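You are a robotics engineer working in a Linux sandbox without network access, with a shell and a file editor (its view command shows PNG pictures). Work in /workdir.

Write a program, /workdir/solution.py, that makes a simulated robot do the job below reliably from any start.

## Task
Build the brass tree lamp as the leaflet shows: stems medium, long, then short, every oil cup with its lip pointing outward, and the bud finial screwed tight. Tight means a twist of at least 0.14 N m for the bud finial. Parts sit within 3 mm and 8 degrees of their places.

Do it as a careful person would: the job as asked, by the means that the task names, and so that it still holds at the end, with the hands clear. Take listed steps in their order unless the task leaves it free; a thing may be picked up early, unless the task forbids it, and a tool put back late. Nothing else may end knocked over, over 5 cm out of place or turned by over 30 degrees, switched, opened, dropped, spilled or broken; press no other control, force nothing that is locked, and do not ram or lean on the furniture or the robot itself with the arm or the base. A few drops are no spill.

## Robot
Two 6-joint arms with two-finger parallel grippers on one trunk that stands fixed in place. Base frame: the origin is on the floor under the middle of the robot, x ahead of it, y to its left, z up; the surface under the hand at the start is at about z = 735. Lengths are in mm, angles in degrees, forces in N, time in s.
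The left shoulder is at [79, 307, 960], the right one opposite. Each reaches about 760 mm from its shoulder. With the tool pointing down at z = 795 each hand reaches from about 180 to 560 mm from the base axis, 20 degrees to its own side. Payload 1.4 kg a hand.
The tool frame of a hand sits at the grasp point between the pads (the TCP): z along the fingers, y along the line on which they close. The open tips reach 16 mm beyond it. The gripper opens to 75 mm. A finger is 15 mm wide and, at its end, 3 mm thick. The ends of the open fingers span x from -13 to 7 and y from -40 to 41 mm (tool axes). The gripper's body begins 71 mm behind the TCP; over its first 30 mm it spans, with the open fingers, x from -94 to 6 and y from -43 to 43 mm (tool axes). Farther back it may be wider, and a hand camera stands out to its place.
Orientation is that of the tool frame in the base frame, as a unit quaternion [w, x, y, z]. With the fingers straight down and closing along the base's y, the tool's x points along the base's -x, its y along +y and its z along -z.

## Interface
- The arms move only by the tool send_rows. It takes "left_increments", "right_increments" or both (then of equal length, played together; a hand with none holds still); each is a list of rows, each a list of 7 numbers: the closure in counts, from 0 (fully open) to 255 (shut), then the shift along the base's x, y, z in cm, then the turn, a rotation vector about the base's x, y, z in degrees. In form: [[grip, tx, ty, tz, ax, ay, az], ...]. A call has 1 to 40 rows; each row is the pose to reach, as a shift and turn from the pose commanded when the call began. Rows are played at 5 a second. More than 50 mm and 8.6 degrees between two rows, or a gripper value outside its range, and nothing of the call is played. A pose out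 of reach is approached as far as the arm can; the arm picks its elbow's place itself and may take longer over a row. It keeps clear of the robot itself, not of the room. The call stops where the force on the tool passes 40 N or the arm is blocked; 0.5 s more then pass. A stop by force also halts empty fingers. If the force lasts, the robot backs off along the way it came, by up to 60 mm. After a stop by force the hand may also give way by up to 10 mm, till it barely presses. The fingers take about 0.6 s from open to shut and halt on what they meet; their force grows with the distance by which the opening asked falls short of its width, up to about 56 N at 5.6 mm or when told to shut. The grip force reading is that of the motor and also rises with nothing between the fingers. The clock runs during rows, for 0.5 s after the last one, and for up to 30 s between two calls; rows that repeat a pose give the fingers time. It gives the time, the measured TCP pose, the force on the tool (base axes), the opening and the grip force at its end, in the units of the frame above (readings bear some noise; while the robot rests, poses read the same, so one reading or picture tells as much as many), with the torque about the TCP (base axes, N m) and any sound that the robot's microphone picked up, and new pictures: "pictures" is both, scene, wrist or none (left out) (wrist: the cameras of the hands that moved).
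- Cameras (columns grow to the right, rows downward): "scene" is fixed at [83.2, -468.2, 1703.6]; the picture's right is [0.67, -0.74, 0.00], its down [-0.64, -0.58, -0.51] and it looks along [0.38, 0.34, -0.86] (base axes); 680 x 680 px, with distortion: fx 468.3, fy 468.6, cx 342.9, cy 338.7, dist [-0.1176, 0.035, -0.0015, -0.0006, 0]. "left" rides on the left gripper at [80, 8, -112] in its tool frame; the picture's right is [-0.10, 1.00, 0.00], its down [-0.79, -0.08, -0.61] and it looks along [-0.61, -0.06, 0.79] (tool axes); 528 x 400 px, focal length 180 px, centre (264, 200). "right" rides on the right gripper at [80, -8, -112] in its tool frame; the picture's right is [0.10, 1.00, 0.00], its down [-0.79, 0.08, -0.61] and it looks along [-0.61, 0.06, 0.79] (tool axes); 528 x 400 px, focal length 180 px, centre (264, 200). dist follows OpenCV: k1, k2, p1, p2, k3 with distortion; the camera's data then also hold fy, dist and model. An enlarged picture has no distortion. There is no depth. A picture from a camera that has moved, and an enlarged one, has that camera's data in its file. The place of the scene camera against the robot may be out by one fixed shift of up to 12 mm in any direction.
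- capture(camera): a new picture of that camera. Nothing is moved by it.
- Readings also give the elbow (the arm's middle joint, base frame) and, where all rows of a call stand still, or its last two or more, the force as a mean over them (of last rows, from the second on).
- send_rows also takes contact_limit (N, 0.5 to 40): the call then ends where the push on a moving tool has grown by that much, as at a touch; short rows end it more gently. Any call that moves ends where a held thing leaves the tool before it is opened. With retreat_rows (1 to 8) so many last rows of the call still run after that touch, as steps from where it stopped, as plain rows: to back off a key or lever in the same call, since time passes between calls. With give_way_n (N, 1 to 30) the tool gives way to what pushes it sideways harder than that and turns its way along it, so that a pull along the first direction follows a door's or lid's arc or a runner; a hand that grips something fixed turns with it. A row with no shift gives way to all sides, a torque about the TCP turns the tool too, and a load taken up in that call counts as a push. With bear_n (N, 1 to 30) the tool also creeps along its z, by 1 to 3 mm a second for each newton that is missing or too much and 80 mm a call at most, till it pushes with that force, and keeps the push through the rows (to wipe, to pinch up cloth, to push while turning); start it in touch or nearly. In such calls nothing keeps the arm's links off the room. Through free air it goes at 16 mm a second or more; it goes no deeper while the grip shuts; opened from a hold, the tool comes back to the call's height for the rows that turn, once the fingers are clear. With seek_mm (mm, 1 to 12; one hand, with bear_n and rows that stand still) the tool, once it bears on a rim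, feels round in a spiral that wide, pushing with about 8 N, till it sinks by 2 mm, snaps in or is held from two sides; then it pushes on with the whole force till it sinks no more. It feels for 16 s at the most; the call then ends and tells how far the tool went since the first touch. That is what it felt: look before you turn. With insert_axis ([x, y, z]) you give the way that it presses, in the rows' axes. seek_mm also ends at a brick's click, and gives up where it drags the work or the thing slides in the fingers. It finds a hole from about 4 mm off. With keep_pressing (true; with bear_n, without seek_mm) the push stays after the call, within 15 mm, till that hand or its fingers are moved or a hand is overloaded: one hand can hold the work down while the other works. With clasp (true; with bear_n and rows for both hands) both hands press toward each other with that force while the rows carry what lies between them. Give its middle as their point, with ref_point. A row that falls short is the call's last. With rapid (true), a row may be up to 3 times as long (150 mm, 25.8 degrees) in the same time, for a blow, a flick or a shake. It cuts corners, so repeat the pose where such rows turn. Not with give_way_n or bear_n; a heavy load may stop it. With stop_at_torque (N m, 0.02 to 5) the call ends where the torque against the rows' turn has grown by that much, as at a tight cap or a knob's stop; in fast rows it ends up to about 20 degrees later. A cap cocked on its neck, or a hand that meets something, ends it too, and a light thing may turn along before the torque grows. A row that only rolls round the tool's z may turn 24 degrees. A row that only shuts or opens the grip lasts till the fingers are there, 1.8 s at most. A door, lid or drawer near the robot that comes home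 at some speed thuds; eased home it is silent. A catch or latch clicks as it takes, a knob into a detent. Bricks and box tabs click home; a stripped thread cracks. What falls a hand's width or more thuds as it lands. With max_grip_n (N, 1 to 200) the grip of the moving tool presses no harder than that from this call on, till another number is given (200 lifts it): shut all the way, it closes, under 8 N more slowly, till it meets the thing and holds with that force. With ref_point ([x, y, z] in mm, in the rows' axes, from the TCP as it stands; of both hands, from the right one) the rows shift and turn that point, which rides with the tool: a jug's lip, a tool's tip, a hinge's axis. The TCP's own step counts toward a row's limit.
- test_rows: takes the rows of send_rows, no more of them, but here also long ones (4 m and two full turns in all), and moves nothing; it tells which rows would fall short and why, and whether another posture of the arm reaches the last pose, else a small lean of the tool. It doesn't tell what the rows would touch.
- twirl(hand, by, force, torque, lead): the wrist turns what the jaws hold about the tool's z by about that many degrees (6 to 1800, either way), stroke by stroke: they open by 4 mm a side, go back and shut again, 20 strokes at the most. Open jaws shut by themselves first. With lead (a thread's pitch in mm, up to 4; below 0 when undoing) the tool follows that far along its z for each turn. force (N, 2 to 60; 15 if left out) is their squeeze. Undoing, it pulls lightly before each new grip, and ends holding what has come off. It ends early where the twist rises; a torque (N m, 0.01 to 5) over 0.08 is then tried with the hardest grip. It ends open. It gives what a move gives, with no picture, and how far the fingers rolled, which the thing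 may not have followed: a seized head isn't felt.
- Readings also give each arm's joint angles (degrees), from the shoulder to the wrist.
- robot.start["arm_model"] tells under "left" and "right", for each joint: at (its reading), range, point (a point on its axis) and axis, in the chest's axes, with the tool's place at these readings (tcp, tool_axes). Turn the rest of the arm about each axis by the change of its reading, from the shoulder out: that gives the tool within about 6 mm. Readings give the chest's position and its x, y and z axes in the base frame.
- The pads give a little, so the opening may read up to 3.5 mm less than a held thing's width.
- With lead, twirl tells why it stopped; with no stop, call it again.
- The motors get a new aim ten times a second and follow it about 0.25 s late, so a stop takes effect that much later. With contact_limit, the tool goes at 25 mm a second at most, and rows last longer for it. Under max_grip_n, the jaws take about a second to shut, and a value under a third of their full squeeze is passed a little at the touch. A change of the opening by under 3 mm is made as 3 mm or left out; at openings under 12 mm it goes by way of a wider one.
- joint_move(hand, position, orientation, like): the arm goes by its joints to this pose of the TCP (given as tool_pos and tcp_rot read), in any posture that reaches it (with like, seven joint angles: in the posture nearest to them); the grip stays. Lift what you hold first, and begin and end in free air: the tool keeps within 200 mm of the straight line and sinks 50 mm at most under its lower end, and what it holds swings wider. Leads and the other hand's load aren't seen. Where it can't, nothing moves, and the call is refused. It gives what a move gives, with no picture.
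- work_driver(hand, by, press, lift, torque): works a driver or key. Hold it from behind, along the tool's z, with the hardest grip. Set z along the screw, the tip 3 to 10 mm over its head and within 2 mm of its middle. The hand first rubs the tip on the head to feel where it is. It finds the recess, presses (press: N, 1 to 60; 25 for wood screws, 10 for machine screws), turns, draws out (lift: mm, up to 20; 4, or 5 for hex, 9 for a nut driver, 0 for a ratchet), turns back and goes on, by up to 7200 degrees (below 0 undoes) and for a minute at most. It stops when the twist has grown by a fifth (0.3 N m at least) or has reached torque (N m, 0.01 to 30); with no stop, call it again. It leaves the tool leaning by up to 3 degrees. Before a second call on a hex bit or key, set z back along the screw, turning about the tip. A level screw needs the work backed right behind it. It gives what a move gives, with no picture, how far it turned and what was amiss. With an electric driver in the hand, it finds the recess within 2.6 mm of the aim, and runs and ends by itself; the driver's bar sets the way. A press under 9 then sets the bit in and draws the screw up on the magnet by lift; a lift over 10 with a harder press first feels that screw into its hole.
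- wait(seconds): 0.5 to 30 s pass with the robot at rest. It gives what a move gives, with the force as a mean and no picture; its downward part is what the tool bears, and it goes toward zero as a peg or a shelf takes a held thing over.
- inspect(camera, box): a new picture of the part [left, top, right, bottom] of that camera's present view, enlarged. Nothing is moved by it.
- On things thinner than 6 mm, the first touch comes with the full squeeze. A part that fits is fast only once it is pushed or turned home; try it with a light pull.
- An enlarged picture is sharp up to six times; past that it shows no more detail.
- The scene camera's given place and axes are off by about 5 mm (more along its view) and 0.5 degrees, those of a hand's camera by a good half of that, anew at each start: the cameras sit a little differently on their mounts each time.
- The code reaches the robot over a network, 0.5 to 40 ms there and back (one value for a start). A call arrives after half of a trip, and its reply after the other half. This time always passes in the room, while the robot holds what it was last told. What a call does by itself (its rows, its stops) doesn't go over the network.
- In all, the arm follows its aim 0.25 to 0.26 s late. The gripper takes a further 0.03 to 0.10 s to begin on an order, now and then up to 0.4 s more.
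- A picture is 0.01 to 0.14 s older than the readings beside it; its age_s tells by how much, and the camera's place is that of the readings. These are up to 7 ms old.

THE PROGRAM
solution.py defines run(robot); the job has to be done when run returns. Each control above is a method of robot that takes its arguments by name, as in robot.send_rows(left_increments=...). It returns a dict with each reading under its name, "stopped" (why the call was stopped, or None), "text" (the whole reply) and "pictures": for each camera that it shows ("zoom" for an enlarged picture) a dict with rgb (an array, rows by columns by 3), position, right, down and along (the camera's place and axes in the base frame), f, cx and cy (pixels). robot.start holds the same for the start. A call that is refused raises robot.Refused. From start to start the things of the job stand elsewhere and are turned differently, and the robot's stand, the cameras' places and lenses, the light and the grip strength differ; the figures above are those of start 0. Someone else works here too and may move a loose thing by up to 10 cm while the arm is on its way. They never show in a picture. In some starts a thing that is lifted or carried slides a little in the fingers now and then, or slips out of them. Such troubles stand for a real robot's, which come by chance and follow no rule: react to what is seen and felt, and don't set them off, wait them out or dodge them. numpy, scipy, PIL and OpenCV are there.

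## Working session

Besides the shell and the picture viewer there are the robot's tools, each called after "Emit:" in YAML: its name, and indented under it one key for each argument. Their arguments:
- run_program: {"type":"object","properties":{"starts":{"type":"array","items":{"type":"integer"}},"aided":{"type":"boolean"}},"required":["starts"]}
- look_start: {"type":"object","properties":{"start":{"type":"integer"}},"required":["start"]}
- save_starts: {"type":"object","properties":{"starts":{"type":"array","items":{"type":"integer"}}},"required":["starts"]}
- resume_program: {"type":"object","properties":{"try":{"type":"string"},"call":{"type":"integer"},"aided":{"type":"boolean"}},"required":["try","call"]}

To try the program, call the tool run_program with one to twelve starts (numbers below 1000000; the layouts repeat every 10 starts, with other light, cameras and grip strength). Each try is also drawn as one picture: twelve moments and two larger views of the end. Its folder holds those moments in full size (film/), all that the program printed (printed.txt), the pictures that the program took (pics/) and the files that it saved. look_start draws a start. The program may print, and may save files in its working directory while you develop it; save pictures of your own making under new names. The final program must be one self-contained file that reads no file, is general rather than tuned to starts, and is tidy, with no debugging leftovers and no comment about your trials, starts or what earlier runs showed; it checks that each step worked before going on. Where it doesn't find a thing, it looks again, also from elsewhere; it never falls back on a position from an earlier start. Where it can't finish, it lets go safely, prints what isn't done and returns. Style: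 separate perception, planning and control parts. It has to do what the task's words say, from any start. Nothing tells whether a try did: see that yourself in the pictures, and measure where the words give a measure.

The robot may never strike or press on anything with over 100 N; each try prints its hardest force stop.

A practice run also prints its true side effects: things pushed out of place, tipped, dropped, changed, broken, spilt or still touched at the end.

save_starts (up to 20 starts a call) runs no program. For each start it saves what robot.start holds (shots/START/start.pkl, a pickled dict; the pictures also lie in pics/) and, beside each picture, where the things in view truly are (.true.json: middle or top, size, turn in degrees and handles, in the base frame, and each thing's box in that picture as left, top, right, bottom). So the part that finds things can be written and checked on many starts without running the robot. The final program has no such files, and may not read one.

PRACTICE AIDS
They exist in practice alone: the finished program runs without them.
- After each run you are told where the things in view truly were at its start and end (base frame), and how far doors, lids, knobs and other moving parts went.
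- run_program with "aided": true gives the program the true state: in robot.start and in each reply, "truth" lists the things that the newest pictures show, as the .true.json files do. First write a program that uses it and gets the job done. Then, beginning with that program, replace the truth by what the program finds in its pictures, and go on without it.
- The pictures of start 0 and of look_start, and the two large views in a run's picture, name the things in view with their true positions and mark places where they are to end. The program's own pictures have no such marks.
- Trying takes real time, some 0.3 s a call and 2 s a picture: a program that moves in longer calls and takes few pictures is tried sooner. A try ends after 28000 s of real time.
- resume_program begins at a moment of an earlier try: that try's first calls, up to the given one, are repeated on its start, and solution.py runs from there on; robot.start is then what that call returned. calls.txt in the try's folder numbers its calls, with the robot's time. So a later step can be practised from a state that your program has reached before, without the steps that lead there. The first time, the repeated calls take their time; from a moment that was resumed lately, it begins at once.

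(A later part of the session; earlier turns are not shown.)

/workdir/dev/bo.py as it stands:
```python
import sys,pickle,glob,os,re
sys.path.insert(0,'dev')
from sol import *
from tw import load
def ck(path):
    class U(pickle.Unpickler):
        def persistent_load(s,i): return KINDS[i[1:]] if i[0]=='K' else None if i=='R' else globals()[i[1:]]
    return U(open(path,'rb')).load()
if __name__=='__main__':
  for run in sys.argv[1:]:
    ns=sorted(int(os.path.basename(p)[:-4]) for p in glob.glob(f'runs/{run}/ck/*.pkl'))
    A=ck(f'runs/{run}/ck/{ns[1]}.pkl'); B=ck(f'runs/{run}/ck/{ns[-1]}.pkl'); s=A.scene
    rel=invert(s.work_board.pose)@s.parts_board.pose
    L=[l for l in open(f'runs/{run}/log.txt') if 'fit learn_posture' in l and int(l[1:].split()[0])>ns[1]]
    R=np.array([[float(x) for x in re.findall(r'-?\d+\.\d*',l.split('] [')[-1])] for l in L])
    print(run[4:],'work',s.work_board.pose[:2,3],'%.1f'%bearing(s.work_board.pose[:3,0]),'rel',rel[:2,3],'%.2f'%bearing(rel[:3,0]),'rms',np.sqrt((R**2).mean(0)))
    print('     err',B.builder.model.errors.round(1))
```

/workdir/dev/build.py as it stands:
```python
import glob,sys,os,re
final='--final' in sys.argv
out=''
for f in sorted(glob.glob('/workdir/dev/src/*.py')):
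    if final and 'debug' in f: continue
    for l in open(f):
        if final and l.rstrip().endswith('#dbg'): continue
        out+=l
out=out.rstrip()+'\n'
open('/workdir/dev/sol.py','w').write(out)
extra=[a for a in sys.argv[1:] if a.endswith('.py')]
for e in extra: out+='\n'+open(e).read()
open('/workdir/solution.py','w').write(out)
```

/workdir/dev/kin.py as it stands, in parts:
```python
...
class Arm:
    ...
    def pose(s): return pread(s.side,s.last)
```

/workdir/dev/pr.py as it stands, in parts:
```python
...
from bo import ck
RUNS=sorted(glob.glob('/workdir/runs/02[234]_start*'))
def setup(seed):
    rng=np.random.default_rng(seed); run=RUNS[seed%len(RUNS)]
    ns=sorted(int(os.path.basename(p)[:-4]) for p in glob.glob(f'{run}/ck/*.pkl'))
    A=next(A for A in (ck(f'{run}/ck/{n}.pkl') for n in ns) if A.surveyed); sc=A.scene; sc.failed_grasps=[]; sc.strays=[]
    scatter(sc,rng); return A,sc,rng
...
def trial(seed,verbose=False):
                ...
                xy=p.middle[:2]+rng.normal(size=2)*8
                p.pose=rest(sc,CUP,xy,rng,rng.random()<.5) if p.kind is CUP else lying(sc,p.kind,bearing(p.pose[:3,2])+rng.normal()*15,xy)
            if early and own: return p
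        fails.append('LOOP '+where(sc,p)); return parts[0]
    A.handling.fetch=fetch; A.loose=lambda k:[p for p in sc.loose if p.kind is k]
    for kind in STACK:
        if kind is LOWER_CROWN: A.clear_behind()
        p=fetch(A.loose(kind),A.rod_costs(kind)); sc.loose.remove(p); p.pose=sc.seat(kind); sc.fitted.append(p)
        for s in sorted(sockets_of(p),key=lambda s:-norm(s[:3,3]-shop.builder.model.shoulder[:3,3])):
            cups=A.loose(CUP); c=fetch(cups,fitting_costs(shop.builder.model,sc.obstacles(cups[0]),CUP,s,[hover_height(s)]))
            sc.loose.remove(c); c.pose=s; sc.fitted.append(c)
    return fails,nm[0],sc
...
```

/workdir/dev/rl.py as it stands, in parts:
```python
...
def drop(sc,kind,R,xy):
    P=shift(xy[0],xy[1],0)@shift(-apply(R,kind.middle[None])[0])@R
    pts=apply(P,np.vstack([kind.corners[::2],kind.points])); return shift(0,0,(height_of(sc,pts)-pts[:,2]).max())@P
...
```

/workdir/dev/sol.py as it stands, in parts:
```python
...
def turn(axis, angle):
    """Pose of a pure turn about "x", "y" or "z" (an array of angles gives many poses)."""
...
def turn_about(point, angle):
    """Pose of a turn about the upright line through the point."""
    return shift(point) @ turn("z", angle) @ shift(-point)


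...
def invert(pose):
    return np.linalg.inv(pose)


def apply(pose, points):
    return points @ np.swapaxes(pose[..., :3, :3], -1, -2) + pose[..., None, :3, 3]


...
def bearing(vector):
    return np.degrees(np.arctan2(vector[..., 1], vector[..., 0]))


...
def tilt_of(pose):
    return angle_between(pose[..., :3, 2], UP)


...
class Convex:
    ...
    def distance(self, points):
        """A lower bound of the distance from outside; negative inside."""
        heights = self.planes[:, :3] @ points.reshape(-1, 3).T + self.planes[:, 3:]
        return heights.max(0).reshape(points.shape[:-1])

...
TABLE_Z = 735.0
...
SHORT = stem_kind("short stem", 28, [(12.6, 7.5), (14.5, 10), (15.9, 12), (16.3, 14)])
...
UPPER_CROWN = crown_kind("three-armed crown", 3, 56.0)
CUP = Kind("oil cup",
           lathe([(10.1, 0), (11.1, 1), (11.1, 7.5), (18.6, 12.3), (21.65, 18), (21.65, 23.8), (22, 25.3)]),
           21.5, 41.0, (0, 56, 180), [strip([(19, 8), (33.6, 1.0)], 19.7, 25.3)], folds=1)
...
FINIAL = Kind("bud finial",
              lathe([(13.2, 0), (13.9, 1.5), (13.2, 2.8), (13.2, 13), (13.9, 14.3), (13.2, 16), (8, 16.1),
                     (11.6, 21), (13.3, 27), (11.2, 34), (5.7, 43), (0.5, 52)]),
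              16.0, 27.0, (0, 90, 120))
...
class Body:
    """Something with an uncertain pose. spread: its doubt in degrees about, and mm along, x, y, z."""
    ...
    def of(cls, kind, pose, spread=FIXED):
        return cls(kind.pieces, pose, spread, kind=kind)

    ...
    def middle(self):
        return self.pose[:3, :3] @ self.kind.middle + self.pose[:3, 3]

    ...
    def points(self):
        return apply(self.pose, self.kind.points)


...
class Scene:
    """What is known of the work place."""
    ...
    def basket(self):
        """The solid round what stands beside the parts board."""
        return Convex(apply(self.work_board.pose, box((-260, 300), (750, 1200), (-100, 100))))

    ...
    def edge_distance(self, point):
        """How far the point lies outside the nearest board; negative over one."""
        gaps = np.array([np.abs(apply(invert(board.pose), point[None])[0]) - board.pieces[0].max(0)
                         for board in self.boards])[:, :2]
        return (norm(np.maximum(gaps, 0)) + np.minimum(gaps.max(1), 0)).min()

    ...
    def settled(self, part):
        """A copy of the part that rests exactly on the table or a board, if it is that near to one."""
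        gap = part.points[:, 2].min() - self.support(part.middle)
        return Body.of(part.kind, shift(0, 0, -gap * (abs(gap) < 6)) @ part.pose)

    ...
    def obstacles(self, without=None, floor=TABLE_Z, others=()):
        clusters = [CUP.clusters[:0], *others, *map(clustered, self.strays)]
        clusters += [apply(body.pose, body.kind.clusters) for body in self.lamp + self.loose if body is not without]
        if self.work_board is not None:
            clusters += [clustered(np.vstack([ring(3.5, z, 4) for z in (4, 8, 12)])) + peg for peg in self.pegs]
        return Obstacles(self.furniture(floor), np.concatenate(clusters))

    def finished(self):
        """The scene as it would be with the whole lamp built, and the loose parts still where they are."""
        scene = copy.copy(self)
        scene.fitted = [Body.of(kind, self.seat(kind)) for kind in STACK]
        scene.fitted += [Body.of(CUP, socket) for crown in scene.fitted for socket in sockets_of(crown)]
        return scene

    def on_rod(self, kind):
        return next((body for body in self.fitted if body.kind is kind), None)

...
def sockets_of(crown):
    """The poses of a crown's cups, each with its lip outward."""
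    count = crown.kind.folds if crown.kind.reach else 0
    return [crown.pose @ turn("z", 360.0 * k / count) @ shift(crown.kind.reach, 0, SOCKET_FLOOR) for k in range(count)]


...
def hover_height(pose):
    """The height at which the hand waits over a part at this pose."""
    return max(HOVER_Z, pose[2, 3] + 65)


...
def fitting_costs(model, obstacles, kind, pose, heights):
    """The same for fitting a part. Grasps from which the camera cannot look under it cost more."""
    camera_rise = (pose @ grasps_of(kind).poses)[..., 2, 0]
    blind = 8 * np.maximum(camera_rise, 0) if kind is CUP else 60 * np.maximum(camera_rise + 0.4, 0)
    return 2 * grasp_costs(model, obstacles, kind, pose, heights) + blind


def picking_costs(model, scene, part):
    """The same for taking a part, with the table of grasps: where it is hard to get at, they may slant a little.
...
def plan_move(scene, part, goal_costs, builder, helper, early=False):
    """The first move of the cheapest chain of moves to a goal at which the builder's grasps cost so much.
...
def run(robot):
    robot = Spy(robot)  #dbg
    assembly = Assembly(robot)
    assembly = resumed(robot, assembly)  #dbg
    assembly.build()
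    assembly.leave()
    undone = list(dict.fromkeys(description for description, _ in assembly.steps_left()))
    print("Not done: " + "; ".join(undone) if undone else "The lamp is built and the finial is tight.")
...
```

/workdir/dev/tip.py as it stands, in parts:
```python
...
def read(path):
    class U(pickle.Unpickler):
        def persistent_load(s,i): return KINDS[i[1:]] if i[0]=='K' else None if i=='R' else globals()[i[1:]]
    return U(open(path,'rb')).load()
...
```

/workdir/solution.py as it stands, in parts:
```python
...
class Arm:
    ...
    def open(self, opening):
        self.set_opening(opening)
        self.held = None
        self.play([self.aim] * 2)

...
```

```bash
cd /workdir/dev && cat > tc2.py <<'E'
from pr import *
np.set_printoptions(precision=0,suppress=True,linewidth=170)
def one(run,rng):
    ns=sorted(int(os.path.basename(p)[:-4]) for p in glob.glob(f'{run}/ck/*.pkl'))
    A=next(A for A in (ck(f'{run}/ck/{n}.pkl') for n in ns) if A.surveyed); sc=A.scene; sc.failed_grasps=[]; sc.strays=[]; shop=A.shop
    p=[p for p in sc.loose if p.kind is CUP and tilt_of(p.pose)>20][0]; sc.loose=[p]
    P0=p.pose.copy(); m0=p.middle.copy(); print(run,'cup',m0,'in work frame',apply(invert(sc.work_board.pose),m0[None])[0],'basket',sc.basket.distance(m0[None]),'edge',sc.edge_distance(m0),'shoulder',shop.helper.model.base[:3,3])
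    F=Scene.furniture
    for a in range(0,360,30):
        p.pose=turn_about(m0,float(a))@P0; p.pose=sc.settled(p).pose; out=[]
        for drop_ in (None,-1,-2,4,5,1):
            Scene.furniture=lambda s,floor:[f for i,f in enumerate(F(s,floor)) if drop_ is None or i!=drop_%len(F(s,floor))]
            out.append(picking_costs(shop.helper.model,sc,p)[0].min())
        Scene.furniture=F
        print('  axis az %.0f lip az %.0f z %.2f'%(bearing(p.pose[:3,2]),bearing(p.pose[:3,0]),p.pose[2,0]),np.array(out))
for r in ('022_start62','023_start70'): one('/workdir/runs/'+r,None)
E
timeout 550 python3 tc2.py
```

```text
/workdir/runs/022_start62 cup [377. 328. 750.] in work frame [-134.  704.    3.] basket [46.] edge 17.797854556056564 shoulder [ 88. 301. 956.]
  axis az 115 lip az 53 z -0.58 [7. 7. 7. 7. 7. 7.]
  axis az 145 lip az 83 z -0.58 [7. 7. 7. 7. 6. 7.]
  axis az 175 lip az 113 z -0.58 [8. 6. 8. 8. 8. 8.]
  axis az -155 lip az 143 z -0.58 [7. 6. 7. 7. 7. 7.]
  axis az -125 lip az 173 z -0.58 [12. 10. 12. 12.  7. 12.]
  axis az -95 lip az -157 z -0.58 [13. 13. 13. 13.  6. 13.]
  axis az -65 lip az -127 z -0.58 [13. 13. 13. 13.  6. 13.]
  axis az -35 lip az -97 z -0.58 [13. 12. 13. 13.  7. 13.]
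  axis az -5 lip az -67 z -0.58 [15.  7. 15. 15. 13. 15.]
  axis az 25 lip az -37 z -0.58 [16.  7. 16. 16. 12. 16.]
  axis az 55 lip az -7 z -0.58 [10.  7. 10. 10.  8. 10.]
  axis az 85 lip az 23 z -0.58 [8. 7. 8. 8. 7. 8.]
/workdir/runs/023_start70 cup [363. 285. 749.] in work frame [-129.  618.    2.] basket [132.] edge 15.642655790381923 shoulder [ 80. 294. 952.]
  axis az 146 lip az 47 z 0.22 [15. 15. 15. 15. 15. 15.]
  axis az 176 lip az 77 z 0.22 [16. 16. 16. 16. 16. 16.]
  axis az -154 lip az 107 z 0.22 [17. 17. 17. 17. 17. 17.]
  axis az -124 lip az 137 z 0.22 [16. 16. 16. 16. 16. 16.]
  axis az -94 lip az 167 z 0.22 [16. 16. 16. 16. 16. 16.]
  axis az -64 lip az -163 z 0.22 [16. 16. 16. 16. 15. 16.]
  axis az -34 lip az -133 z 0.22 [17. 17. 17. 17. 16. 17.]
  axis az -4 lip az -103 z 0.22 [18. 18. 18. 18. 18. 18.]
  axis az 26 lip az -73 z 0.22 [24. 24. 24. 24. 18. 24.]
  axis az 56 lip az -43 z 0.22 [25. 25. 25. 25. 18. 25.]
  axis az 86 lip az -13 z 0.22 [24. 24. 24. 24. 19. 24.]
  axis az 116 lip az 17 z 0.22 [21. 19. 21. 21. 21. 21.]
```

Emit:
look_start:
  start: 2

```text
time: 0.0
left_tool_pos: [292.1, 408.6, 970.6]
left_tcp_rot: [-0.003, -0.001, 1.0, 0.004]
left_contact_force: [0.5, 0.0, -0.9]
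left_moment: [-0.01, -0.01, -0.02]
left_gripper_width: 74.9
left_finger_force: 0.1
left_joint angles: [-21.2, 5.5, 0.0, 101.0, 73.6, 90.5, -21.1]
left_elbow: [102.0, 316.1, 1223.1]
right_tool_pos: [327.1, -220.4, 973.5]
right_tcp_rot: [-0.001, -0.001, 1.0, 0.002]
right_contact_force: [-0.2, 0.0, -0.3]
right_moment: [-0.01, 0.01, -0.04]
right_gripper_width: 74.9
right_finger_force: 0.1
right_joint angles: [14.3, 10.7, 0.0, 94.4, 75.0, 89.8, 14.2]
right_elbow: [126.9, -283.0, 1219.0]
chest position: [0.1, -0.2, 960.0]
chest axes: [[1.0, 0.0, 0.0], [0.0, 1.0, 0.0], [0.0, 0.0, 1.0]]
pictures: runs/032_start2/pics/000_scene.png, runs/032_start2/pics/000_right.png, runs/032_start2/pics/000_left.png
```

```bash
cd /workdir/dev && cat > tc3.py <<'E'
from pr import *
np.set_printoptions(precision=0,suppress=True,linewidth=170)
def one(run,rng,N):
    ns=sorted(int(os.path.basename(p)[:-4]) for p in glob.glob(f'{run}/ck/*.pkl'))
    A=next(A for A in (ck(f'{run}/ck/{n}.pkl') for n in ns) if A.surveyed); sc=A.scene; sc.failed_grasps=[]; sc.strays=[]; shop=A.shop
    sc.loose=[]; fin=sc.finished(); sc.fitted=[b for b in fin.fitted if b.kind not in (SHORT,FINIAL)][:-1]
    s=sockets_of(sc.on_rod(UPPER_CROWN))[-1]; goal=fitting_costs(shop.builder.model,sc.obstacles(),CUP,s,[hover_height(s)]); bad=0;n=0
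    while n<N:
        w=np.array([rng.uniform(-150,-125),rng.uniform(520,725),0]); xy=apply(sc.work_board.pose,w[None])[0,:2]
        roll=0 if rng.random()<.15 else rng.uniform(60,300); az=rng.uniform(0,360)
        P=drop(sc,CUP,turn('z',az)@turn('y',56 if roll else 43)@turn('z',roll),xy); p=Body.of(CUP,P)
        if p.points[:,2].min()>TABLE_Z+1.5: continue
        n+=1; sc.loose=[p]; m=plan_move(sc,p,goal,*shop.arms)
        if m is None: bad+=1; print('   NONE',w[:2],'az %.0f roll %.0f'%(az,roll),'pick %.0f'%picking_costs(shop.helper.model,sc,p)[0].min(),flush=True)
    print(run[-14:],bad,'of',N,flush=True)
rng=np.random.default_rng(int(sys.argv[1]))
for r in sys.argv[2:]: one(glob.glob('/workdir/runs/02[2-7]_start'+r)[0],rng,50)
E
(timeout 550 python3 tc3.py 0 62 70 59 > /tmp/tc0.txt 2>&1 &); timeout 550 python3 tc3.py 1 64 67 75 > /tmp/tc1.txt 2>&1; sleep 20; cat /tmp/tc0.txt /tmp/tc1.txt
```

```text
ns/022_start62 0 of 50
ns/023_start70 0 of 50
ns/022_start59 0 of 50
   NONE [-145.  724.] az 26 roll 122 pick inf
   NONE [-148.  717.] az 191 roll 246 pick inf
ns/022_start64 2 of 50
ns/022_start67 0 of 50
ns/023_start75 0 of 50
```

```bash
cd /workdir && python3 dev/lint.py && python3 dev/build.py --final && cp solution.py dev/final_v4.py && grep -c "dbg" solution.py; wc -l solution.py; python3 -c "import ast;ast.parse(open('solution.py').read())"
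```

```text
used once: []
2623 lines; 0 over 120
0
2622 solution.py
```

Emit:
run_program:
  starts: [162,160,161,163,164,165,166,167,168,169]

```text
start 162: the program ran to its end; ended at 1373 s after 910 calls; force stops 0; side effects: none; picture: runs/033_start162/film.png
truly, at the start (base frame, mm): medium lamp stem middle [627.0, -308.0, 757.0], turned -52.0 degrees; four-armed crown middle [520.0, 90.0, 759.0], turned -90.0 degrees; brass oil cup middle [356.0, 339.0, 747.0], turned 55.0 degrees; brass oil cup middle [445.0, 304.0, 760.0], turned 176.0 degrees; brass oil cup middle [561.0, 310.0, 760.0], turned 110.0 degrees; brass oil cup middle [390.0, 46.0, 760.0], turned -81.0 degrees; long lamp stem middle [493.0, -492.0, 777.0], turned -43.0 degrees; three-armed crown middle [369.0, -536.0, 759.0], turned 159.0 degrees; brass oil cup middle [414.0, 219.0, 760.0], turned -80.0 degrees; brass oil cup middle [486.0, 225.0, 760.0], turned -110.0 degrees; brass oil cup middle [563.0, 222.0, 760.0], turned -30.0 degrees; short lamp stem middle [641.0, -552.0, 751.0], turned -99.0 degrees; bud finial middle [668.0, -220.0, 748.0], turned -67.0 degrees; green school t-shirt middle [423.0, 511.0, 769.0], its own corners (two of the hem, then the upper outer ends) [[436.0, 478.0, 745.0], [440.0, 504.0, 740.0], [508.0, 569.0, 740.0], [321.0, 484.0, 740.0]], the middle of its top edge [405.0, 555.0, 741.0], 22% lying open; washing basket middle [420.0, 505.0, 780.0], turned 0.0 degrees; lamp foot middle [478.0, -310.0, 863.0], turned -90.0 degrees
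truly, at the end (base frame, mm): medium lamp stem middle [476.0, -310.0, 809.0], turned -6.0 degrees; four-armed crown middle [476.0, -310.0, 843.0], turned 180.0 degrees; brass oil cup middle [447.0, -255.0, 932.0], turned 118.0 degrees; brass oil cup middle [445.0, -362.0, 932.0], turned -121.0 degrees; brass oil cup middle [538.0, -311.0, 932.0], turned -1.0 degrees; brass oil cup middle [537.0, -371.0, 848.0], turned -46.0 degrees; long lamp stem middle [476.0, -310.0, 885.0], turned -95.0 degrees; three-armed crown middle [469.0, -322.0, 927.0], turned 148.0 degrees; brass oil cup middle [416.0, -371.0, 848.0], turned -135.0 degrees; brass oil cup middle [415.0, -249.0, 848.0], turned 135.0 degrees; brass oil cup middle [538.0, -249.0, 848.0], turned 45.0 degrees; short lamp stem middle [477.0, -310.0, 953.0], turned -152.0 degrees; bud finial middle [477.0, -310.0, 993.0], turned -65.0 degrees; green school t-shirt middle [423.0, 511.0, 769.0], its own corners (two of the hem, then the upper outer ends) [[436.0, 478.0, 745.0], [440.0, 504.0, 740.0], [508.0, 569.0, 740.0], [321.0, 484.0, 740.0]], the middle of its top edge [405.0, 555.0, 741.0], 22% lying open; washing basket middle [420.0, 505.0, 780.0], turned 0.0 degrees; lamp foot middle [477.0, -310.0, 863.0], turned -90.0 degrees
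Setback in setting a cup on the four-armed crown: the oil cup is not under the hand
Setback in setting a cup on the three-armed crown: the oil cup is not where it was
Setback in setting a cup on the three-armed crown: the oil cup is not where it was
Setback in setting a cup on the three-armed crown: the oil cup is not where it was
Setback in fitting the bud finial: the bud finial needs another grasp
Setback in fitting the bud finial: no free way for the right arm
The lamp is built and the finial is tight.

start 160: the program ran to its end; ended at 1174 s after 785 calls; force stops 0; side effects: none; picture: runs/033_start160/film.png
truly, at the start (base frame, mm): medium lamp stem middle [669.0, -376.0, 757.0], turned -153.0 degrees; four-armed crown middle [520.0, 140.0, 759.0], turned -90.0 degrees; brass oil cup middle [391.0, 344.0, 760.0], turned 2.0 degrees; brass oil cup middle [487.0, 366.0, 760.0], turned 100.0 degrees; brass oil cup middle [561.0, 360.0, 760.0], turned 110.0 degrees; brass oil cup middle [390.0, 212.0, 760.0], turned 175.0 degrees; long lamp stem middle [637.0, -515.0, 750.0], turned 88.0 degrees; three-armed crown middle [428.0, -476.0, 759.0], turned -12.0 degrees; brass oil cup middle [360.0, 303.0, 751.0], turned 46.0 degrees; brass oil cup middle [486.0, 275.0, 760.0], turned -110.0 degrees; brass oil cup middle [563.0, 272.0, 760.0], turned -30.0 degrees; short lamp stem middle [551.0, -473.0, 761.0], turned -163.0 degrees; bud finial middle [672.0, -294.0, 748.0], turned -57.0 degrees; green school t-shirt middle [423.0, 561.0, 769.0], its own corners (two of the hem, then the upper outer ends) [[436.0, 528.0, 745.0], [440.0, 554.0, 740.0], [508.0, 619.0, 740.0], [321.0, 534.0, 740.0]], the middle of its top edge [405.0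, 605.0, 741.0], 22% lying open; washing basket middle [420.0, 555.0, 780.0], turned 0.0 degrees; lamp foot middle [478.0, -260.0, 863.0], turned -90.0 degrees
truly, at the end (base frame, mm): medium lamp stem middle [474.0, -260.0, 809.0], turned -149.0 degrees; four-armed crown middle [474.0, -260.0, 843.0], turned -180.0 degrees; brass oil cup middle [535.0, -260.0, 932.0], turned 0.0 degrees; brass oil cup middle [413.0, -322.0, 848.0], turned -134.0 degrees; brass oil cup middle [442.0, -206.0, 932.0], turned 119.0 degrees; brass oil cup middle [533.0, -200.0, 848.0], turned 45.0 degrees; long lamp stem middle [474.0, -260.0, 885.0], turned -94.0 degrees; three-armed crown middle [467.0, -248.0, 927.0], turned 30.0 degrees; brass oil cup middle [442.0, -314.0, 932.0], turned -120.0 degrees; brass oil cup middle [412.0, -200.0, 848.0], turned 135.0 degrees; brass oil cup middle [534.0, -320.0, 848.0], turned -47.0 degrees; short lamp stem middle [474.0, -260.0, 953.0], turned -92.0 degrees; bud finial middle [474.0, -260.0, 993.0], turned -45.0 degrees; green school t-shirt middle [423.0, 561.0, 769.0], its own corners (two of the hem, then the upper outer ends) [[436.0, 528.0, 745.0], [440.0, 554.0, 740.0], [508.0, 619.0, 740.0], [321.0, 534.0, 740.0]], the middle of its top edge [405.0, 605.0, 741.0], 22% lying open; washing basket middle [420.0, 555.0, 780.0], turned 0.0 degrees; lamp foot middle [474.0, -260.0, 863.0], turned -90.0 degrees
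Setback in fitting the medium stem: the medium stem is not under the hand
The lamp is built and the finial is tight.

start 161: the program ran to its end; ended at 1309 s after 893 calls; force stops 0; side effects: none; picture: runs/033_start161/film.png
truly, at the start (base frame, mm): medium lamp stem middle [626.0, -260.0, 757.0], turned 176.0 degrees; four-armed crown middle [499.0, 242.0, 759.0], turned -90.0 degrees; brass oil cup middle [396.0, 462.0, 760.0], turned 60.0 degrees; brass oil cup middle [467.0, 468.0, 760.0], turned 100.0 degrees; brass oil cup middle [541.0, 463.0, 760.0], turned 110.0 degrees; brass oil cup middle [378.0, 207.0, 760.0], turned 30.0 degrees; long lamp stem middle [516.0, -315.0, 777.0], turned 2.0 degrees; three-armed crown middle [405.0, -378.0, 759.0], turned -77.0 degrees; brass oil cup middle [381.0, 315.0, 760.0], turned 158.0 degrees; brass oil cup middle [378.0, 381.0, 760.0], turned 0.0 degrees; brass oil cup middle [542.0, 374.0, 760.0], turned -30.0 degrees; short lamp stem middle [558.0, -461.0, 751.0], turned -176.0 degrees; bud finial middle [588.0, -143.0, 760.0], turned -126.0 degrees; lamp foot middle [478.0, -160.0, 863.0], turned -90.0 degrees; lamp work board middle [488.0, -230.0, 747.0], turned -90.0 degrees; washing basket middle [420.0, 655.0, 780.0], turned 0.0 degrees
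truly, at the end (base frame, mm): medium lamp stem middle [478.0, -161.0, 809.0], turned 154.0 degrees; four-armed crown middle [478.0, -161.0, 843.0], turned 179.0 degrees; brass oil cup middle [416.0, -220.0, 848.0], turned -136.0 degrees; brass oil cup middle [538.0, -162.0, 932.0], turned -1.0 degrees; brass oil cup middle [447.0, -107.0, 932.0], turned 118.0 degrees; brass oil cup middle [540.0, -101.0, 848.0], turned 44.0 degrees; long lamp stem middle [477.0, -161.0, 885.0], turned 20.0 degrees; three-armed crown middle [491.0, -161.0, 927.0], turned -92.0 degrees; brass oil cup middle [537.0, -222.0, 848.0], turned -48.0 degrees; brass oil cup middle [445.0, -213.0, 932.0], turned -121.0 degrees; brass oil cup middle [418.0, -98.0, 848.0], turned 133.0 degrees; short lamp stem middle [477.0, -161.0, 953.0], turned 81.0 degrees; bud finial middle [478.0, -161.0, 993.0], turned 61.0 degrees; lamp parts board middle [467.0, 332.0, 741.0], turned -90.0 degrees; leaflet middle [662.0, 307.0, 882.0], turned -90.0 degrees; lamp work board middle [488.0, -230.0, 747.0], turned -90.0 degrees
Setback in fitting the four-armed crown: the four-armed crown needs another grasp
Setback in setting a cup on the four-armed crown: the spot for the oil cup is not free
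Setback in setting a cup on the four-armed crown: the oil cup slipped out of the fingers
Setback in setting a cup on the four-armed crown: the oil cup slipped out of the fingers
Setback in setting a cup on the four-armed crown: the oil cup is not under the hand
Setback in fitting the three-armed crown: the three-armed crown slipped out of the fingers
The lamp is built and the finial is tight.

start 163: the program ran to its end; ended at 1087 s after 719 calls; force stops 0; side effects: none; picture: runs/033_start163/film.png
truly, at the start (base frame, mm): medium lamp stem middle [622.0, -316.0, 757.0], turned 39.0 degrees; four-armed crown middle [520.0, 90.0, 759.0], turned -90.0 degrees; brass oil cup middle [370.0, 315.0, 760.0], turned -172.0 degrees; brass oil cup middle [455.0, 308.0, 760.0], turned 136.0 degrees; brass oil cup middle [561.0, 310.0, 760.0], turned 110.0 degrees; brass oil cup middle [389.0, 61.0, 760.0], turned 163.0 degrees; long lamp stem middle [592.0, -483.0, 777.0], turned 171.0 degrees; three-armed crown middle [461.0, -531.0, 759.0], turned -69.0 degrees; brass oil cup middle [349.0, 203.0, 747.0], turned -76.0 degrees; brass oil cup middle [469.0, 209.0, 760.0], turned 148.0 degrees; brass oil cup middle [563.0, 222.0, 760.0], turned -30.0 degrees; short lamp stem middle [573.0, -540.0, 761.0], turned -90.0 degrees; bud finial middle [573.0, -220.0, 773.0], turned -90.0 degrees; green school t-shirt middle [423.0, 511.0, 769.0], its own corners (two of the hem, then the upper outer ends) [[436.0, 478.0, 745.0], [440.0, 504.0, 740.0], [508.0, 569.0, 740.0], [321.0, 484.0, 740.0]], the middle of its top edge [405.0, 555.0, 741.0], 22% lying open; washing basket middle [420.0, 505.0, 780.0], turned 0.0 degrees; lamp parts board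 middle [488.0, 180.0, 741.0], turned -90.0 degrees
truly, at the end (base frame, mm): medium lamp stem middle [477.0, -311.0, 809.0], turned -6.0 degrees; four-armed crown middle [478.0, -311.0, 843.0], turned -179.0 degrees; brass oil cup middle [540.0, -311.0, 932.0], turned 0.0 degrees; brass oil cup middle [418.0, -372.0, 848.0], turned -134.0 degrees; brass oil cup middle [446.0, -257.0, 932.0], turned 120.0 degrees; brass oil cup middle [538.0, -370.0, 848.0], turned -46.0 degrees; long lamp stem middle [477.0, -311.0, 885.0], turned -176.0 degrees; three-armed crown middle [491.0, -311.0, 927.0], turned -90.0 degrees; brass oil cup middle [447.0, -364.0, 932.0], turned -120.0 degrees; brass oil cup middle [538.0, -250.0, 848.0], turned 47.0 degrees; brass oil cup middle [416.0, -251.0, 848.0], turned 136.0 degrees; short lamp stem middle [477.0, -311.0, 953.0], turned -61.0 degrees; bud finial middle [478.0, -311.0, 993.0], turned 55.0 degrees; green school t-shirt middle [423.0, 511.0, 769.0], its own corners (two of the hem, then the upper outer ends) [[436.0, 478.0, 745.0], [440.0, 504.0, 740.0], [508.0, 569.0, 740.0], [321.0, 484.0, 740.0]], the middle of its top edge [405.0, 555.0, 741.0], 22% lying open; washing basket middle [420.0, 505.0, 780.0], turned 0.0 degrees; lamp foot middle [478.0, -311.0, 863.0], turned -90.0 degrees
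The lamp is built and the finial is tight.

start 164: the program ran to its end; ended at 1148 s after 781 calls; force stops 0; side effects: none; picture: runs/033_start164/film.png
truly, at the start (base frame, mm): medium lamp stem middle [637.0, -380.0, 757.0], turned -36.0 degrees; four-armed crown middle [452.0, 62.0, 759.0], turned 97.0 degrees; brass oil cup middle [352.0, 372.0, 747.0], turned -95.0 degrees; brass oil cup middle [487.0, 366.0, 760.0], turned 100.0 degrees; brass oil cup middle [561.0, 360.0, 760.0], turned 110.0 degrees; brass oil cup middle [380.0, 196.0, 760.0], turned 120.0 degrees; long lamp stem middle [560.0, -467.0, 777.0], turned 139.0 degrees; three-armed crown middle [407.0, -448.0, 759.0], turned -179.0 degrees; brass oil cup middle [343.0, 275.0, 747.0], turned 168.0 degrees; brass oil cup middle [486.0, 275.0, 760.0], turned -110.0 degrees; brass oil cup middle [563.0, 272.0, 760.0], turned -30.0 degrees; short lamp stem middle [547.0, -548.0, 751.0], turned 167.0 degrees; bud finial middle [625.0, -298.0, 748.0], turned 122.0 degrees; lamp foot middle [478.0, -260.0, 863.0], turned -90.0 degrees; green school t-shirt middle [423.0, 561.0, 769.0], its own corners (two of the hem, then the upper outer ends) [[436.0, 528.0, 745.0], [440.0, 554.0, 740.0], [508.0, 619.0, 740.0], [321.0, 534.0, 740.0]], the middle of its top edge [405.0, 605.0, 741.0], 22% lying open; washing basket middle [420.0, 555.0, 780.0], turned 0.0 degrees
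truly, at the end (base frame, mm): medium lamp stem middle [478.0, -260.0, 809.0], turned -43.0 degrees; four-armed crown middle [477.0, -260.0, 843.0], turned 91.0 degrees; brass oil cup middle [445.0, -314.0, 932.0], turned -121.0 degrees; brass oil cup middle [417.0, -323.0, 848.0], turned -134.0 degrees; brass oil cup middle [447.0, -206.0, 932.0], turned 119.0 degrees; brass oil cup middle [535.0, -199.0, 848.0], turned 45.0 degrees; long lamp stem middle [477.0, -260.0, 885.0], turned 154.0 degrees; three-armed crown middle [491.0, -261.0, 927.0], turned -91.0 degrees; brass oil cup middle [539.0, -261.0, 932.0], turned -1.0 degrees; brass oil cup middle [416.0, -200.0, 848.0], turned 136.0 degrees; brass oil cup middle [538.0, -319.0, 848.0], turned -47.0 degrees; short lamp stem middle [477.0, -261.0, 953.0], turned 151.0 degrees; bud finial middle [477.0, -260.0, 993.0], turned -19.0 degrees; green school t-shirt middle [423.0, 561.0, 769.0], its own corners (two of the hem, then the upper outer ends) [[436.0, 528.0, 745.0], [440.0, 554.0, 740.0], [508.0, 619.0, 740.0], [321.0, 534.0, 740.0]], the middle of its top edge [405.0, 605.0, 741.0], 22% lying open; washing basket middle [420.0, 555.0, 780.0], turned 0.0 degrees; lamp foot middle [477.0, -260.0, 863.0], turned -90.0 degrees
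Setback in fitting the long stem: the long stem slipped out of the fingers
Setback in setting a cup on the three-armed crown: the oil cup needs another grasp
The lamp is built and the finial is tight.

start 165: the program ran to its end; ended at 1199 s after 810 calls; force stops 0; side effects: none; picture: runs/033_start165/film.png
truly, at the start (base frame, mm): medium lamp stem middle [624.0, -253.0, 757.0], turned 11.0 degrees; four-armed crown middle [520.0, 190.0, 759.0], turned -90.0 degrees; brass oil cup middle [416.0, 410.0, 760.0], turned 60.0 degrees; brass oil cup middle [487.0, 416.0, 760.0], turned 100.0 degrees; brass oil cup middle [561.0, 410.0, 760.0], turned 110.0 degrees; brass oil cup middle [385.0, 154.0, 760.0], turned 43.0 degrees; long lamp stem middle [343.0, -342.0, 750.0], turned -89.0 degrees; three-armed crown middle [482.0, -438.0, 759.0], turned 121.0 degrees; brass oil cup middle [352.0, 319.0, 747.0], turned -95.0 degrees; brass oil cup middle [459.0, 307.0, 760.0], turned 160.0 degrees; brass oil cup middle [563.0, 322.0, 760.0], turned -30.0 degrees; short lamp stem middle [640.0, -457.0, 751.0], turned -78.0 degrees; bud finial middle [586.0, -154.0, 760.0], turned 170.0 degrees; lamp foot middle [478.0, -210.0, 863.0], turned -90.0 degrees; green school t-shirt middle [423.0, 611.0, 769.0], its own corners (two of the hem, then the upper outer ends) [[436.0, 578.0, 745.0], [440.0, 604.0, 740.0], [508.0, 669.0, 740.0], [321.0, 584.0, 740.0]], the middle of its top edge [405.0, 655.0, 741.0], 22% lying open; washing basket middle [420.0, 605.0, 780.0], turned 0.0 degrees
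truly, at the end (base frame, mm): medium lamp stem middle [476.0, -211.0, 809.0], turned 20.0 degrees; four-armed crown middle [477.0, -211.0, 843.0], turned -90.0 degrees; brass oil cup middle [417.0, -272.0, 848.0], turned -135.0 degrees; brass oil cup middle [538.0, -212.0, 932.0], turned 0.0 degrees; brass oil cup middle [444.0, -262.0, 932.0], turned -121.0 degrees; brass oil cup middle [538.0, -150.0, 848.0], turned 45.0 degrees; long lamp stem middle [476.0, -211.0, 885.0], turned -99.0 degrees; three-armed crown middle [469.0, -222.0, 927.0], turned 147.0 degrees; brass oil cup middle [447.0, -156.0, 932.0], turned 119.0 degrees; brass oil cup middle [416.0, -150.0, 848.0], turned 135.0 degrees; brass oil cup middle [537.0, -271.0, 848.0], turned -46.0 degrees; short lamp stem middle [476.0, -211.0, 953.0], turned 170.0 degrees; bud finial middle [477.0, -210.0, 993.0], turned -47.0 degrees; lamp parts board middle [488.0, 280.0, 741.0], turned -90.0 degrees; green school t-shirt middle [423.0, 611.0, 769.0], its own corners (two of the hem, then the upper outer ends) [[436.0, 578.0, 745.0], [440.0, 604.0, 740.0], [508.0, 669.0, 740.0], [321.0, 584.0, 740.0]], the middle of its top edge [405.0, 655.0, 741.0], 22% lying open; washing basket middle [420.0, 605.0, 780.0], turned 0.0 degrees
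Setback in fitting the medium stem: the medium stem is not under the hand
Setback in fitting the four-armed crown: the four-armed crown needs another grasp
The lamp is built and the finial is tight.

start 166: the program ran to its end; ended at 1132 s after 754 calls; force stops 0; side effects: none; picture: runs/033_start166/film.png
truly, at the start (base frame, mm): medium lamp stem middle [646.0, -322.0, 757.0], turned -5.0 degrees; four-armed crown middle [520.0, 140.0, 759.0], turned -90.0 degrees; brass oil cup middle [406.0, 339.0, 760.0], turned 150.0 degrees; brass oil cup middle [487.0, 366.0, 760.0], turned 100.0 degrees; brass oil cup middle [561.0, 360.0, 760.0], turned 110.0 degrees; brass oil cup middle [393.0, 112.0, 760.0], turned -15.0 degrees; long lamp stem middle [573.0, -425.0, 777.0], turned -90.0 degrees; three-armed crown middle [448.0, -499.0, 759.0], turned -128.0 degrees; brass oil cup middle [400.0, 224.0, 760.0], turned 45.0 degrees; brass oil cup middle [486.0, 275.0, 760.0], turned -110.0 degrees; brass oil cup middle [563.0, 272.0, 760.0], turned -30.0 degrees; short lamp stem middle [573.0, -490.0, 761.0], turned -90.0 degrees; bud finial middle [669.0, -210.0, 748.0], turned -31.0 degrees; lamp foot middle [478.0, -260.0, 863.0], turned -90.0 degrees; green school t-shirt middle [423.0, 561.0, 769.0], its own corners (two of the hem, then the upper outer ends) [[436.0, 528.0, 745.0], [440.0, 554.0, 740.0], [508.0, 619.0, 740.0], [321.0, 534.0, 740.0]], the middle of its top edge [405.0, 605.0, 741.0], 22% lying open; washing basket middle [420.0, 555.0, 780.0], turned 0.0 degrees
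truly, at the end (base frame, mm): medium lamp stem middle [477.0, -260.0, 809.0], turned -13.0 degrees; four-armed crown middle [478.0, -260.0, 843.0], turned -179.0 degrees; brass oil cup middle [417.0, -201.0, 848.0], turned 136.0 degrees; brass oil cup middle [446.0, -207.0, 932.0], turned 119.0 degrees; brass oil cup middle [447.0, -314.0, 932.0], turned -120.0 degrees; brass oil cup middle [537.0, -198.0, 848.0], turned 46.0 degrees; long lamp stem middle [477.0, -260.0, 885.0], turned -59.0 degrees; three-armed crown middle [491.0, -260.0, 927.0], turned -90.0 degrees; brass oil cup middle [539.0, -260.0, 932.0], turned 0.0 degrees; brass oil cup middle [418.0, -321.0, 848.0], turned -135.0 degrees; brass oil cup middle [539.0, -320.0, 848.0], turned -46.0 degrees; short lamp stem middle [477.0, -260.0, 953.0], turned -19.0 degrees; bud finial middle [478.0, -261.0, 993.0], turned -73.0 degrees; green school t-shirt middle [423.0, 561.0, 769.0], its own corners (two of the hem, then the upper outer ends) [[436.0, 528.0, 745.0], [440.0, 554.0, 740.0], [508.0, 619.0, 740.0], [321.0, 534.0, 740.0]], the middle of its top edge [405.0, 605.0, 741.0], 22% lying open; washing basket middle [420.0, 555.0, 780.0], turned 0.0 degrees; lamp foot middle [478.0, -261.0, 863.0], turned -90.0 degrees
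Setback in setting a cup on the three-armed crown: the oil cup is not under the hand
The lamp is built and the finial is tight.

start 167: the program ran to its end; ended at 1227 s after 821 calls; force stops 0; side effects: none; picture: runs/033_start167/film.png
truly, at the start (base frame, mm): medium lamp stem middle [642.0, -250.0, 753.0], turned -125.0 degrees; four-armed crown middle [520.0, 140.0, 759.0], turned -90.0 degrees; brass oil cup middle [416.0, 360.0, 760.0], turned 60.0 degrees; brass oil cup middle [487.0, 366.0, 760.0], turned 100.0 degrees; brass oil cup middle [561.0, 360.0, 760.0], turned 110.0 degrees; brass oil cup middle [398.0, 84.0, 760.0], turned -155.0 degrees; long lamp stem middle [573.0, -425.0, 777.0], turned -90.0 degrees; three-armed crown middle [442.0, -451.0, 759.0], turned -23.0 degrees; brass oil cup middle [349.0, 273.0, 747.0], turned -128.0 degrees; brass oil cup middle [486.0, 275.0, 760.0], turned -110.0 degrees; brass oil cup middle [563.0, 259.0, 760.0], turned -180.0 degrees; short lamp stem middle [342.0, -344.0, 751.0], turned 97.0 degrees; bud finial middle [616.0, -358.0, 752.0], turned 2.0 degrees; lamp foot middle [478.0, -260.0, 863.0], turned -90.0 degrees; lamp work board middle [488.0, -330.0, 747.0], turned -90.0 degrees; lamp parts board middle [488.0, 230.0, 741.0], turned -90.0 degrees
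truly, at the end (base frame, mm): medium lamp stem middle [477.0, -260.0, 809.0], turned -158.0 degrees; four-armed crown middle [477.0, -260.0, 843.0], turned 180.0 degrees; brass oil cup middle [538.0, -260.0, 932.0], turned -2.0 degrees; brass oil cup middle [418.0, -320.0, 848.0], turned -135.0 degrees; brass oil cup middle [446.0, -314.0, 932.0], turned -121.0 degrees; brass oil cup middle [537.0, -321.0, 848.0], turned -47.0 degrees; long lamp stem middle [477.0, -260.0, 885.0], turned -72.0 degrees; three-armed crown middle [470.0, -248.0, 927.0], turned 30.0 degrees; brass oil cup middle [446.0, -206.0, 932.0], turned 119.0 degrees; brass oil cup middle [417.0, -200.0, 848.0], turned 135.0 degrees; brass oil cup middle [539.0, -199.0, 848.0], turned 45.0 degrees; short lamp stem middle [478.0, -260.0, 953.0], turned -21.0 degrees; bud finial middle [478.0, -260.0, 993.0], turned -58.0 degrees; green school t-shirt middle [423.0, 561.0, 769.0], its own corners (two of the hem, then the upper outer ends) [[436.0, 528.0, 745.0], [440.0, 554.0, 740.0], [508.0, 619.0, 740.0], [321.0, 534.0, 740.0]], the middle of its top edge [405.0, 605.0, 741.0], 22% lying open; washing basket middle [420.0, 555.0, 780.0], turned 0.0 degrees; lamp work board middle [488.0, -330.0, 747.0], turned -90.0 degrees
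Setback in setting a cup on the three-armed crown: the oil cup slipped out of the fingers
The lamp is built and the finial is tight.

start 168: the program ran to its end; ended at 1149 s after 779 calls; force stops 0; side effects: none; picture: runs/033_start168/film.png
truly, at the start (base frame, mm): medium lamp stem middle [646.0, -233.0, 753.0], turned 91.0 degrees; four-armed crown middle [516.0, 241.0, 759.0], turned -87.0 degrees; brass oil cup middle [401.0, 456.0, 760.0], turned 63.0 degrees; brass oil cup middle [472.0, 465.0, 760.0], turned 103.0 degrees; brass oil cup middle [546.0, 463.0, 760.0], turned 113.0 degrees; brass oil cup middle [380.0, 192.0, 760.0], turned 157.0 degrees; long lamp stem middle [482.0, -424.0, 777.0], turned 86.0 degrees; three-armed crown middle [451.0, -323.0, 759.0], turned -180.0 degrees; brass oil cup middle [380.0, 330.0, 760.0], turned 51.0 degrees; brass oil cup middle [475.0, 374.0, 760.0], turned -107.0 degrees; brass oil cup middle [552.0, 375.0, 760.0], turned -27.0 degrees; short lamp stem middle [573.0, -390.0, 761.0], turned -90.0 degrees; bud finial middle [654.0, -175.0, 748.0], turned -111.0 degrees; washing basket middle [420.0, 655.0, 780.0], turned 0.0 degrees; green school t-shirt middle [423.0, 661.0, 769.0], its own corners (two of the hem, then the upper outer ends) [[436.0, 628.0, 745.0], [440.0, 654.0, 740.0], [508.0, 719.0, 740.0], [321.0, 634.0, 740.0]], the middle of its top edge [405.0, 705.0, 741.0], 22% lying open; lamp parts board middle [480.0, 329.0, 741.0], turned -87.0 degrees
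truly, at the end (base frame, mm): medium lamp stem middle [476.0, -162.0, 809.0], turned 25.0 degrees; four-armed crown middle [476.0, -161.0, 843.0], turned -179.0 degrees; brass oil cup middle [538.0, -162.0, 932.0], turned -1.0 degrees; brass oil cup middle [446.0, -106.0, 932.0], turned 118.0 degrees; brass oil cup middle [445.0, -215.0, 932.0], turned -121.0 degrees; brass oil cup middle [536.0, -100.0, 848.0], turned 46.0 degrees; long lamp stem middle [476.0, -161.0, 885.0], turned 121.0 degrees; three-armed crown middle [469.0, -173.0, 927.0], turned 149.0 degrees; brass oil cup middle [537.0, -220.0, 848.0], turned -46.0 degrees; brass oil cup middle [416.0, -223.0, 848.0], turned -134.0 degrees; brass oil cup middle [416.0, -102.0, 848.0], turned 135.0 degrees; short lamp stem middle [476.0, -161.0, 953.0], turned -21.0 degrees; bud finial middle [477.0, -161.0, 993.0], turned 56.0 degrees; lamp parts board middle [480.0, 329.0, 741.0], turned -87.0 degrees; leaflet middle [668.0, 320.0, 882.0], turned -90.0 degrees; lamp work board middle [488.0, -230.0, 747.0], turned -90.0 degrees
Setback in fitting the four-armed crown: the four-armed crown needs another grasp
The lamp is built and the finial is tight.

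start 169: the program ran to its end; ended at 1129 s after 752 calls; force stops 0; side effects: none; picture: runs/033_start169/film.png
truly, at the start (base frame, mm): medium lamp stem middle [592.0, -255.0, 769.0], turned 125.0 degrees; four-armed crown middle [520.0, 140.0, 759.0], turned -90.0 degrees; brass oil cup middle [416.0, 360.0, 760.0], turned 60.0 degrees; brass oil cup middle [487.0, 366.0, 760.0], turned 100.0 degrees; brass oil cup middle [561.0, 360.0, 760.0], turned 110.0 degrees; brass oil cup middle [391.0, 161.0, 760.0], turned -54.0 degrees; long lamp stem middle [563.0, -398.0, 777.0], turned -7.0 degrees; three-armed crown middle [413.0, -466.0, 759.0], turned 105.0 degrees; brass oil cup middle [351.0, 256.0, 747.0], turned -110.0 degrees; brass oil cup middle [486.0, 275.0, 760.0], turned -110.0 degrees; brass oil cup middle [563.0, 272.0, 760.0], turned -30.0 degrees; short lamp stem middle [594.0, -514.0, 761.0], turned -29.0 degrees; bud finial middle [655.0, -313.0, 748.0], turned 156.0 degrees; green school t-shirt middle [423.0, 561.0, 769.0], its own corners (two of the hem, then the upper outer ends) [[436.0, 528.0, 745.0], [440.0, 554.0, 740.0], [508.0, 619.0, 740.0], [321.0, 534.0, 740.0]], the middle of its top edge [405.0, 605.0, 741.0], 22% lying open; washing basket middle [420.0, 555.0, 780.0], turned 0.0 degrees; lamp foot middle [478.0, -260.0, 863.0], turned -90.0 degrees
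truly, at the end (base frame, mm): medium lamp stem middle [478.0, -260.0, 809.0], turned -172.0 degrees; four-armed crown middle [478.0, -260.0, 843.0], turned 180.0 degrees; brass oil cup middle [540.0, -260.0, 932.0], turned 0.0 degrees; brass oil cup middle [419.0, -199.0, 848.0], turned 134.0 degrees; brass oil cup middle [448.0, -314.0, 932.0], turned -120.0 degrees; brass oil cup middle [540.0, -199.0, 848.0], turned 43.0 degrees; long lamp stem middle [478.0, -260.0, 885.0], turned -69.0 degrees; three-armed crown middle [471.0, -272.0, 927.0], turned 150.0 degrees; brass oil cup middle [448.0, -207.0, 932.0], turned 118.0 degrees; brass oil cup middle [416.0, -320.0, 848.0], turned -135.0 degrees; brass oil cup middle [538.0, -320.0, 848.0], turned -47.0 degrees; short lamp stem middle [478.0, -260.0, 953.0], turned 60.0 degrees; bud finial middle [479.0, -260.0, 993.0], turned -12.0 degrees; green school t-shirt middle [423.0, 561.0, 769.0], its own corners (two of the hem, then the upper outer ends) [[436.0, 528.0, 745.0], [440.0, 554.0, 740.0], [508.0, 619.0, 740.0], [321.0, 534.0, 740.0]], the middle of its top edge [405.0, 605.0, 741.0], 22% lying open; washing basket middle [420.0, 555.0, 780.0], turned 0.0 degrees; lamp foot middle [479.0, -260.0, 863.0], turned -90.0 degrees
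Setback in setting a cup on the four-armed crown: the oil cup is not under the hand
Setback in setting a cup on the three-armed crown: no way to set the oil cup down
The lamp is built and the finial is tight.
```

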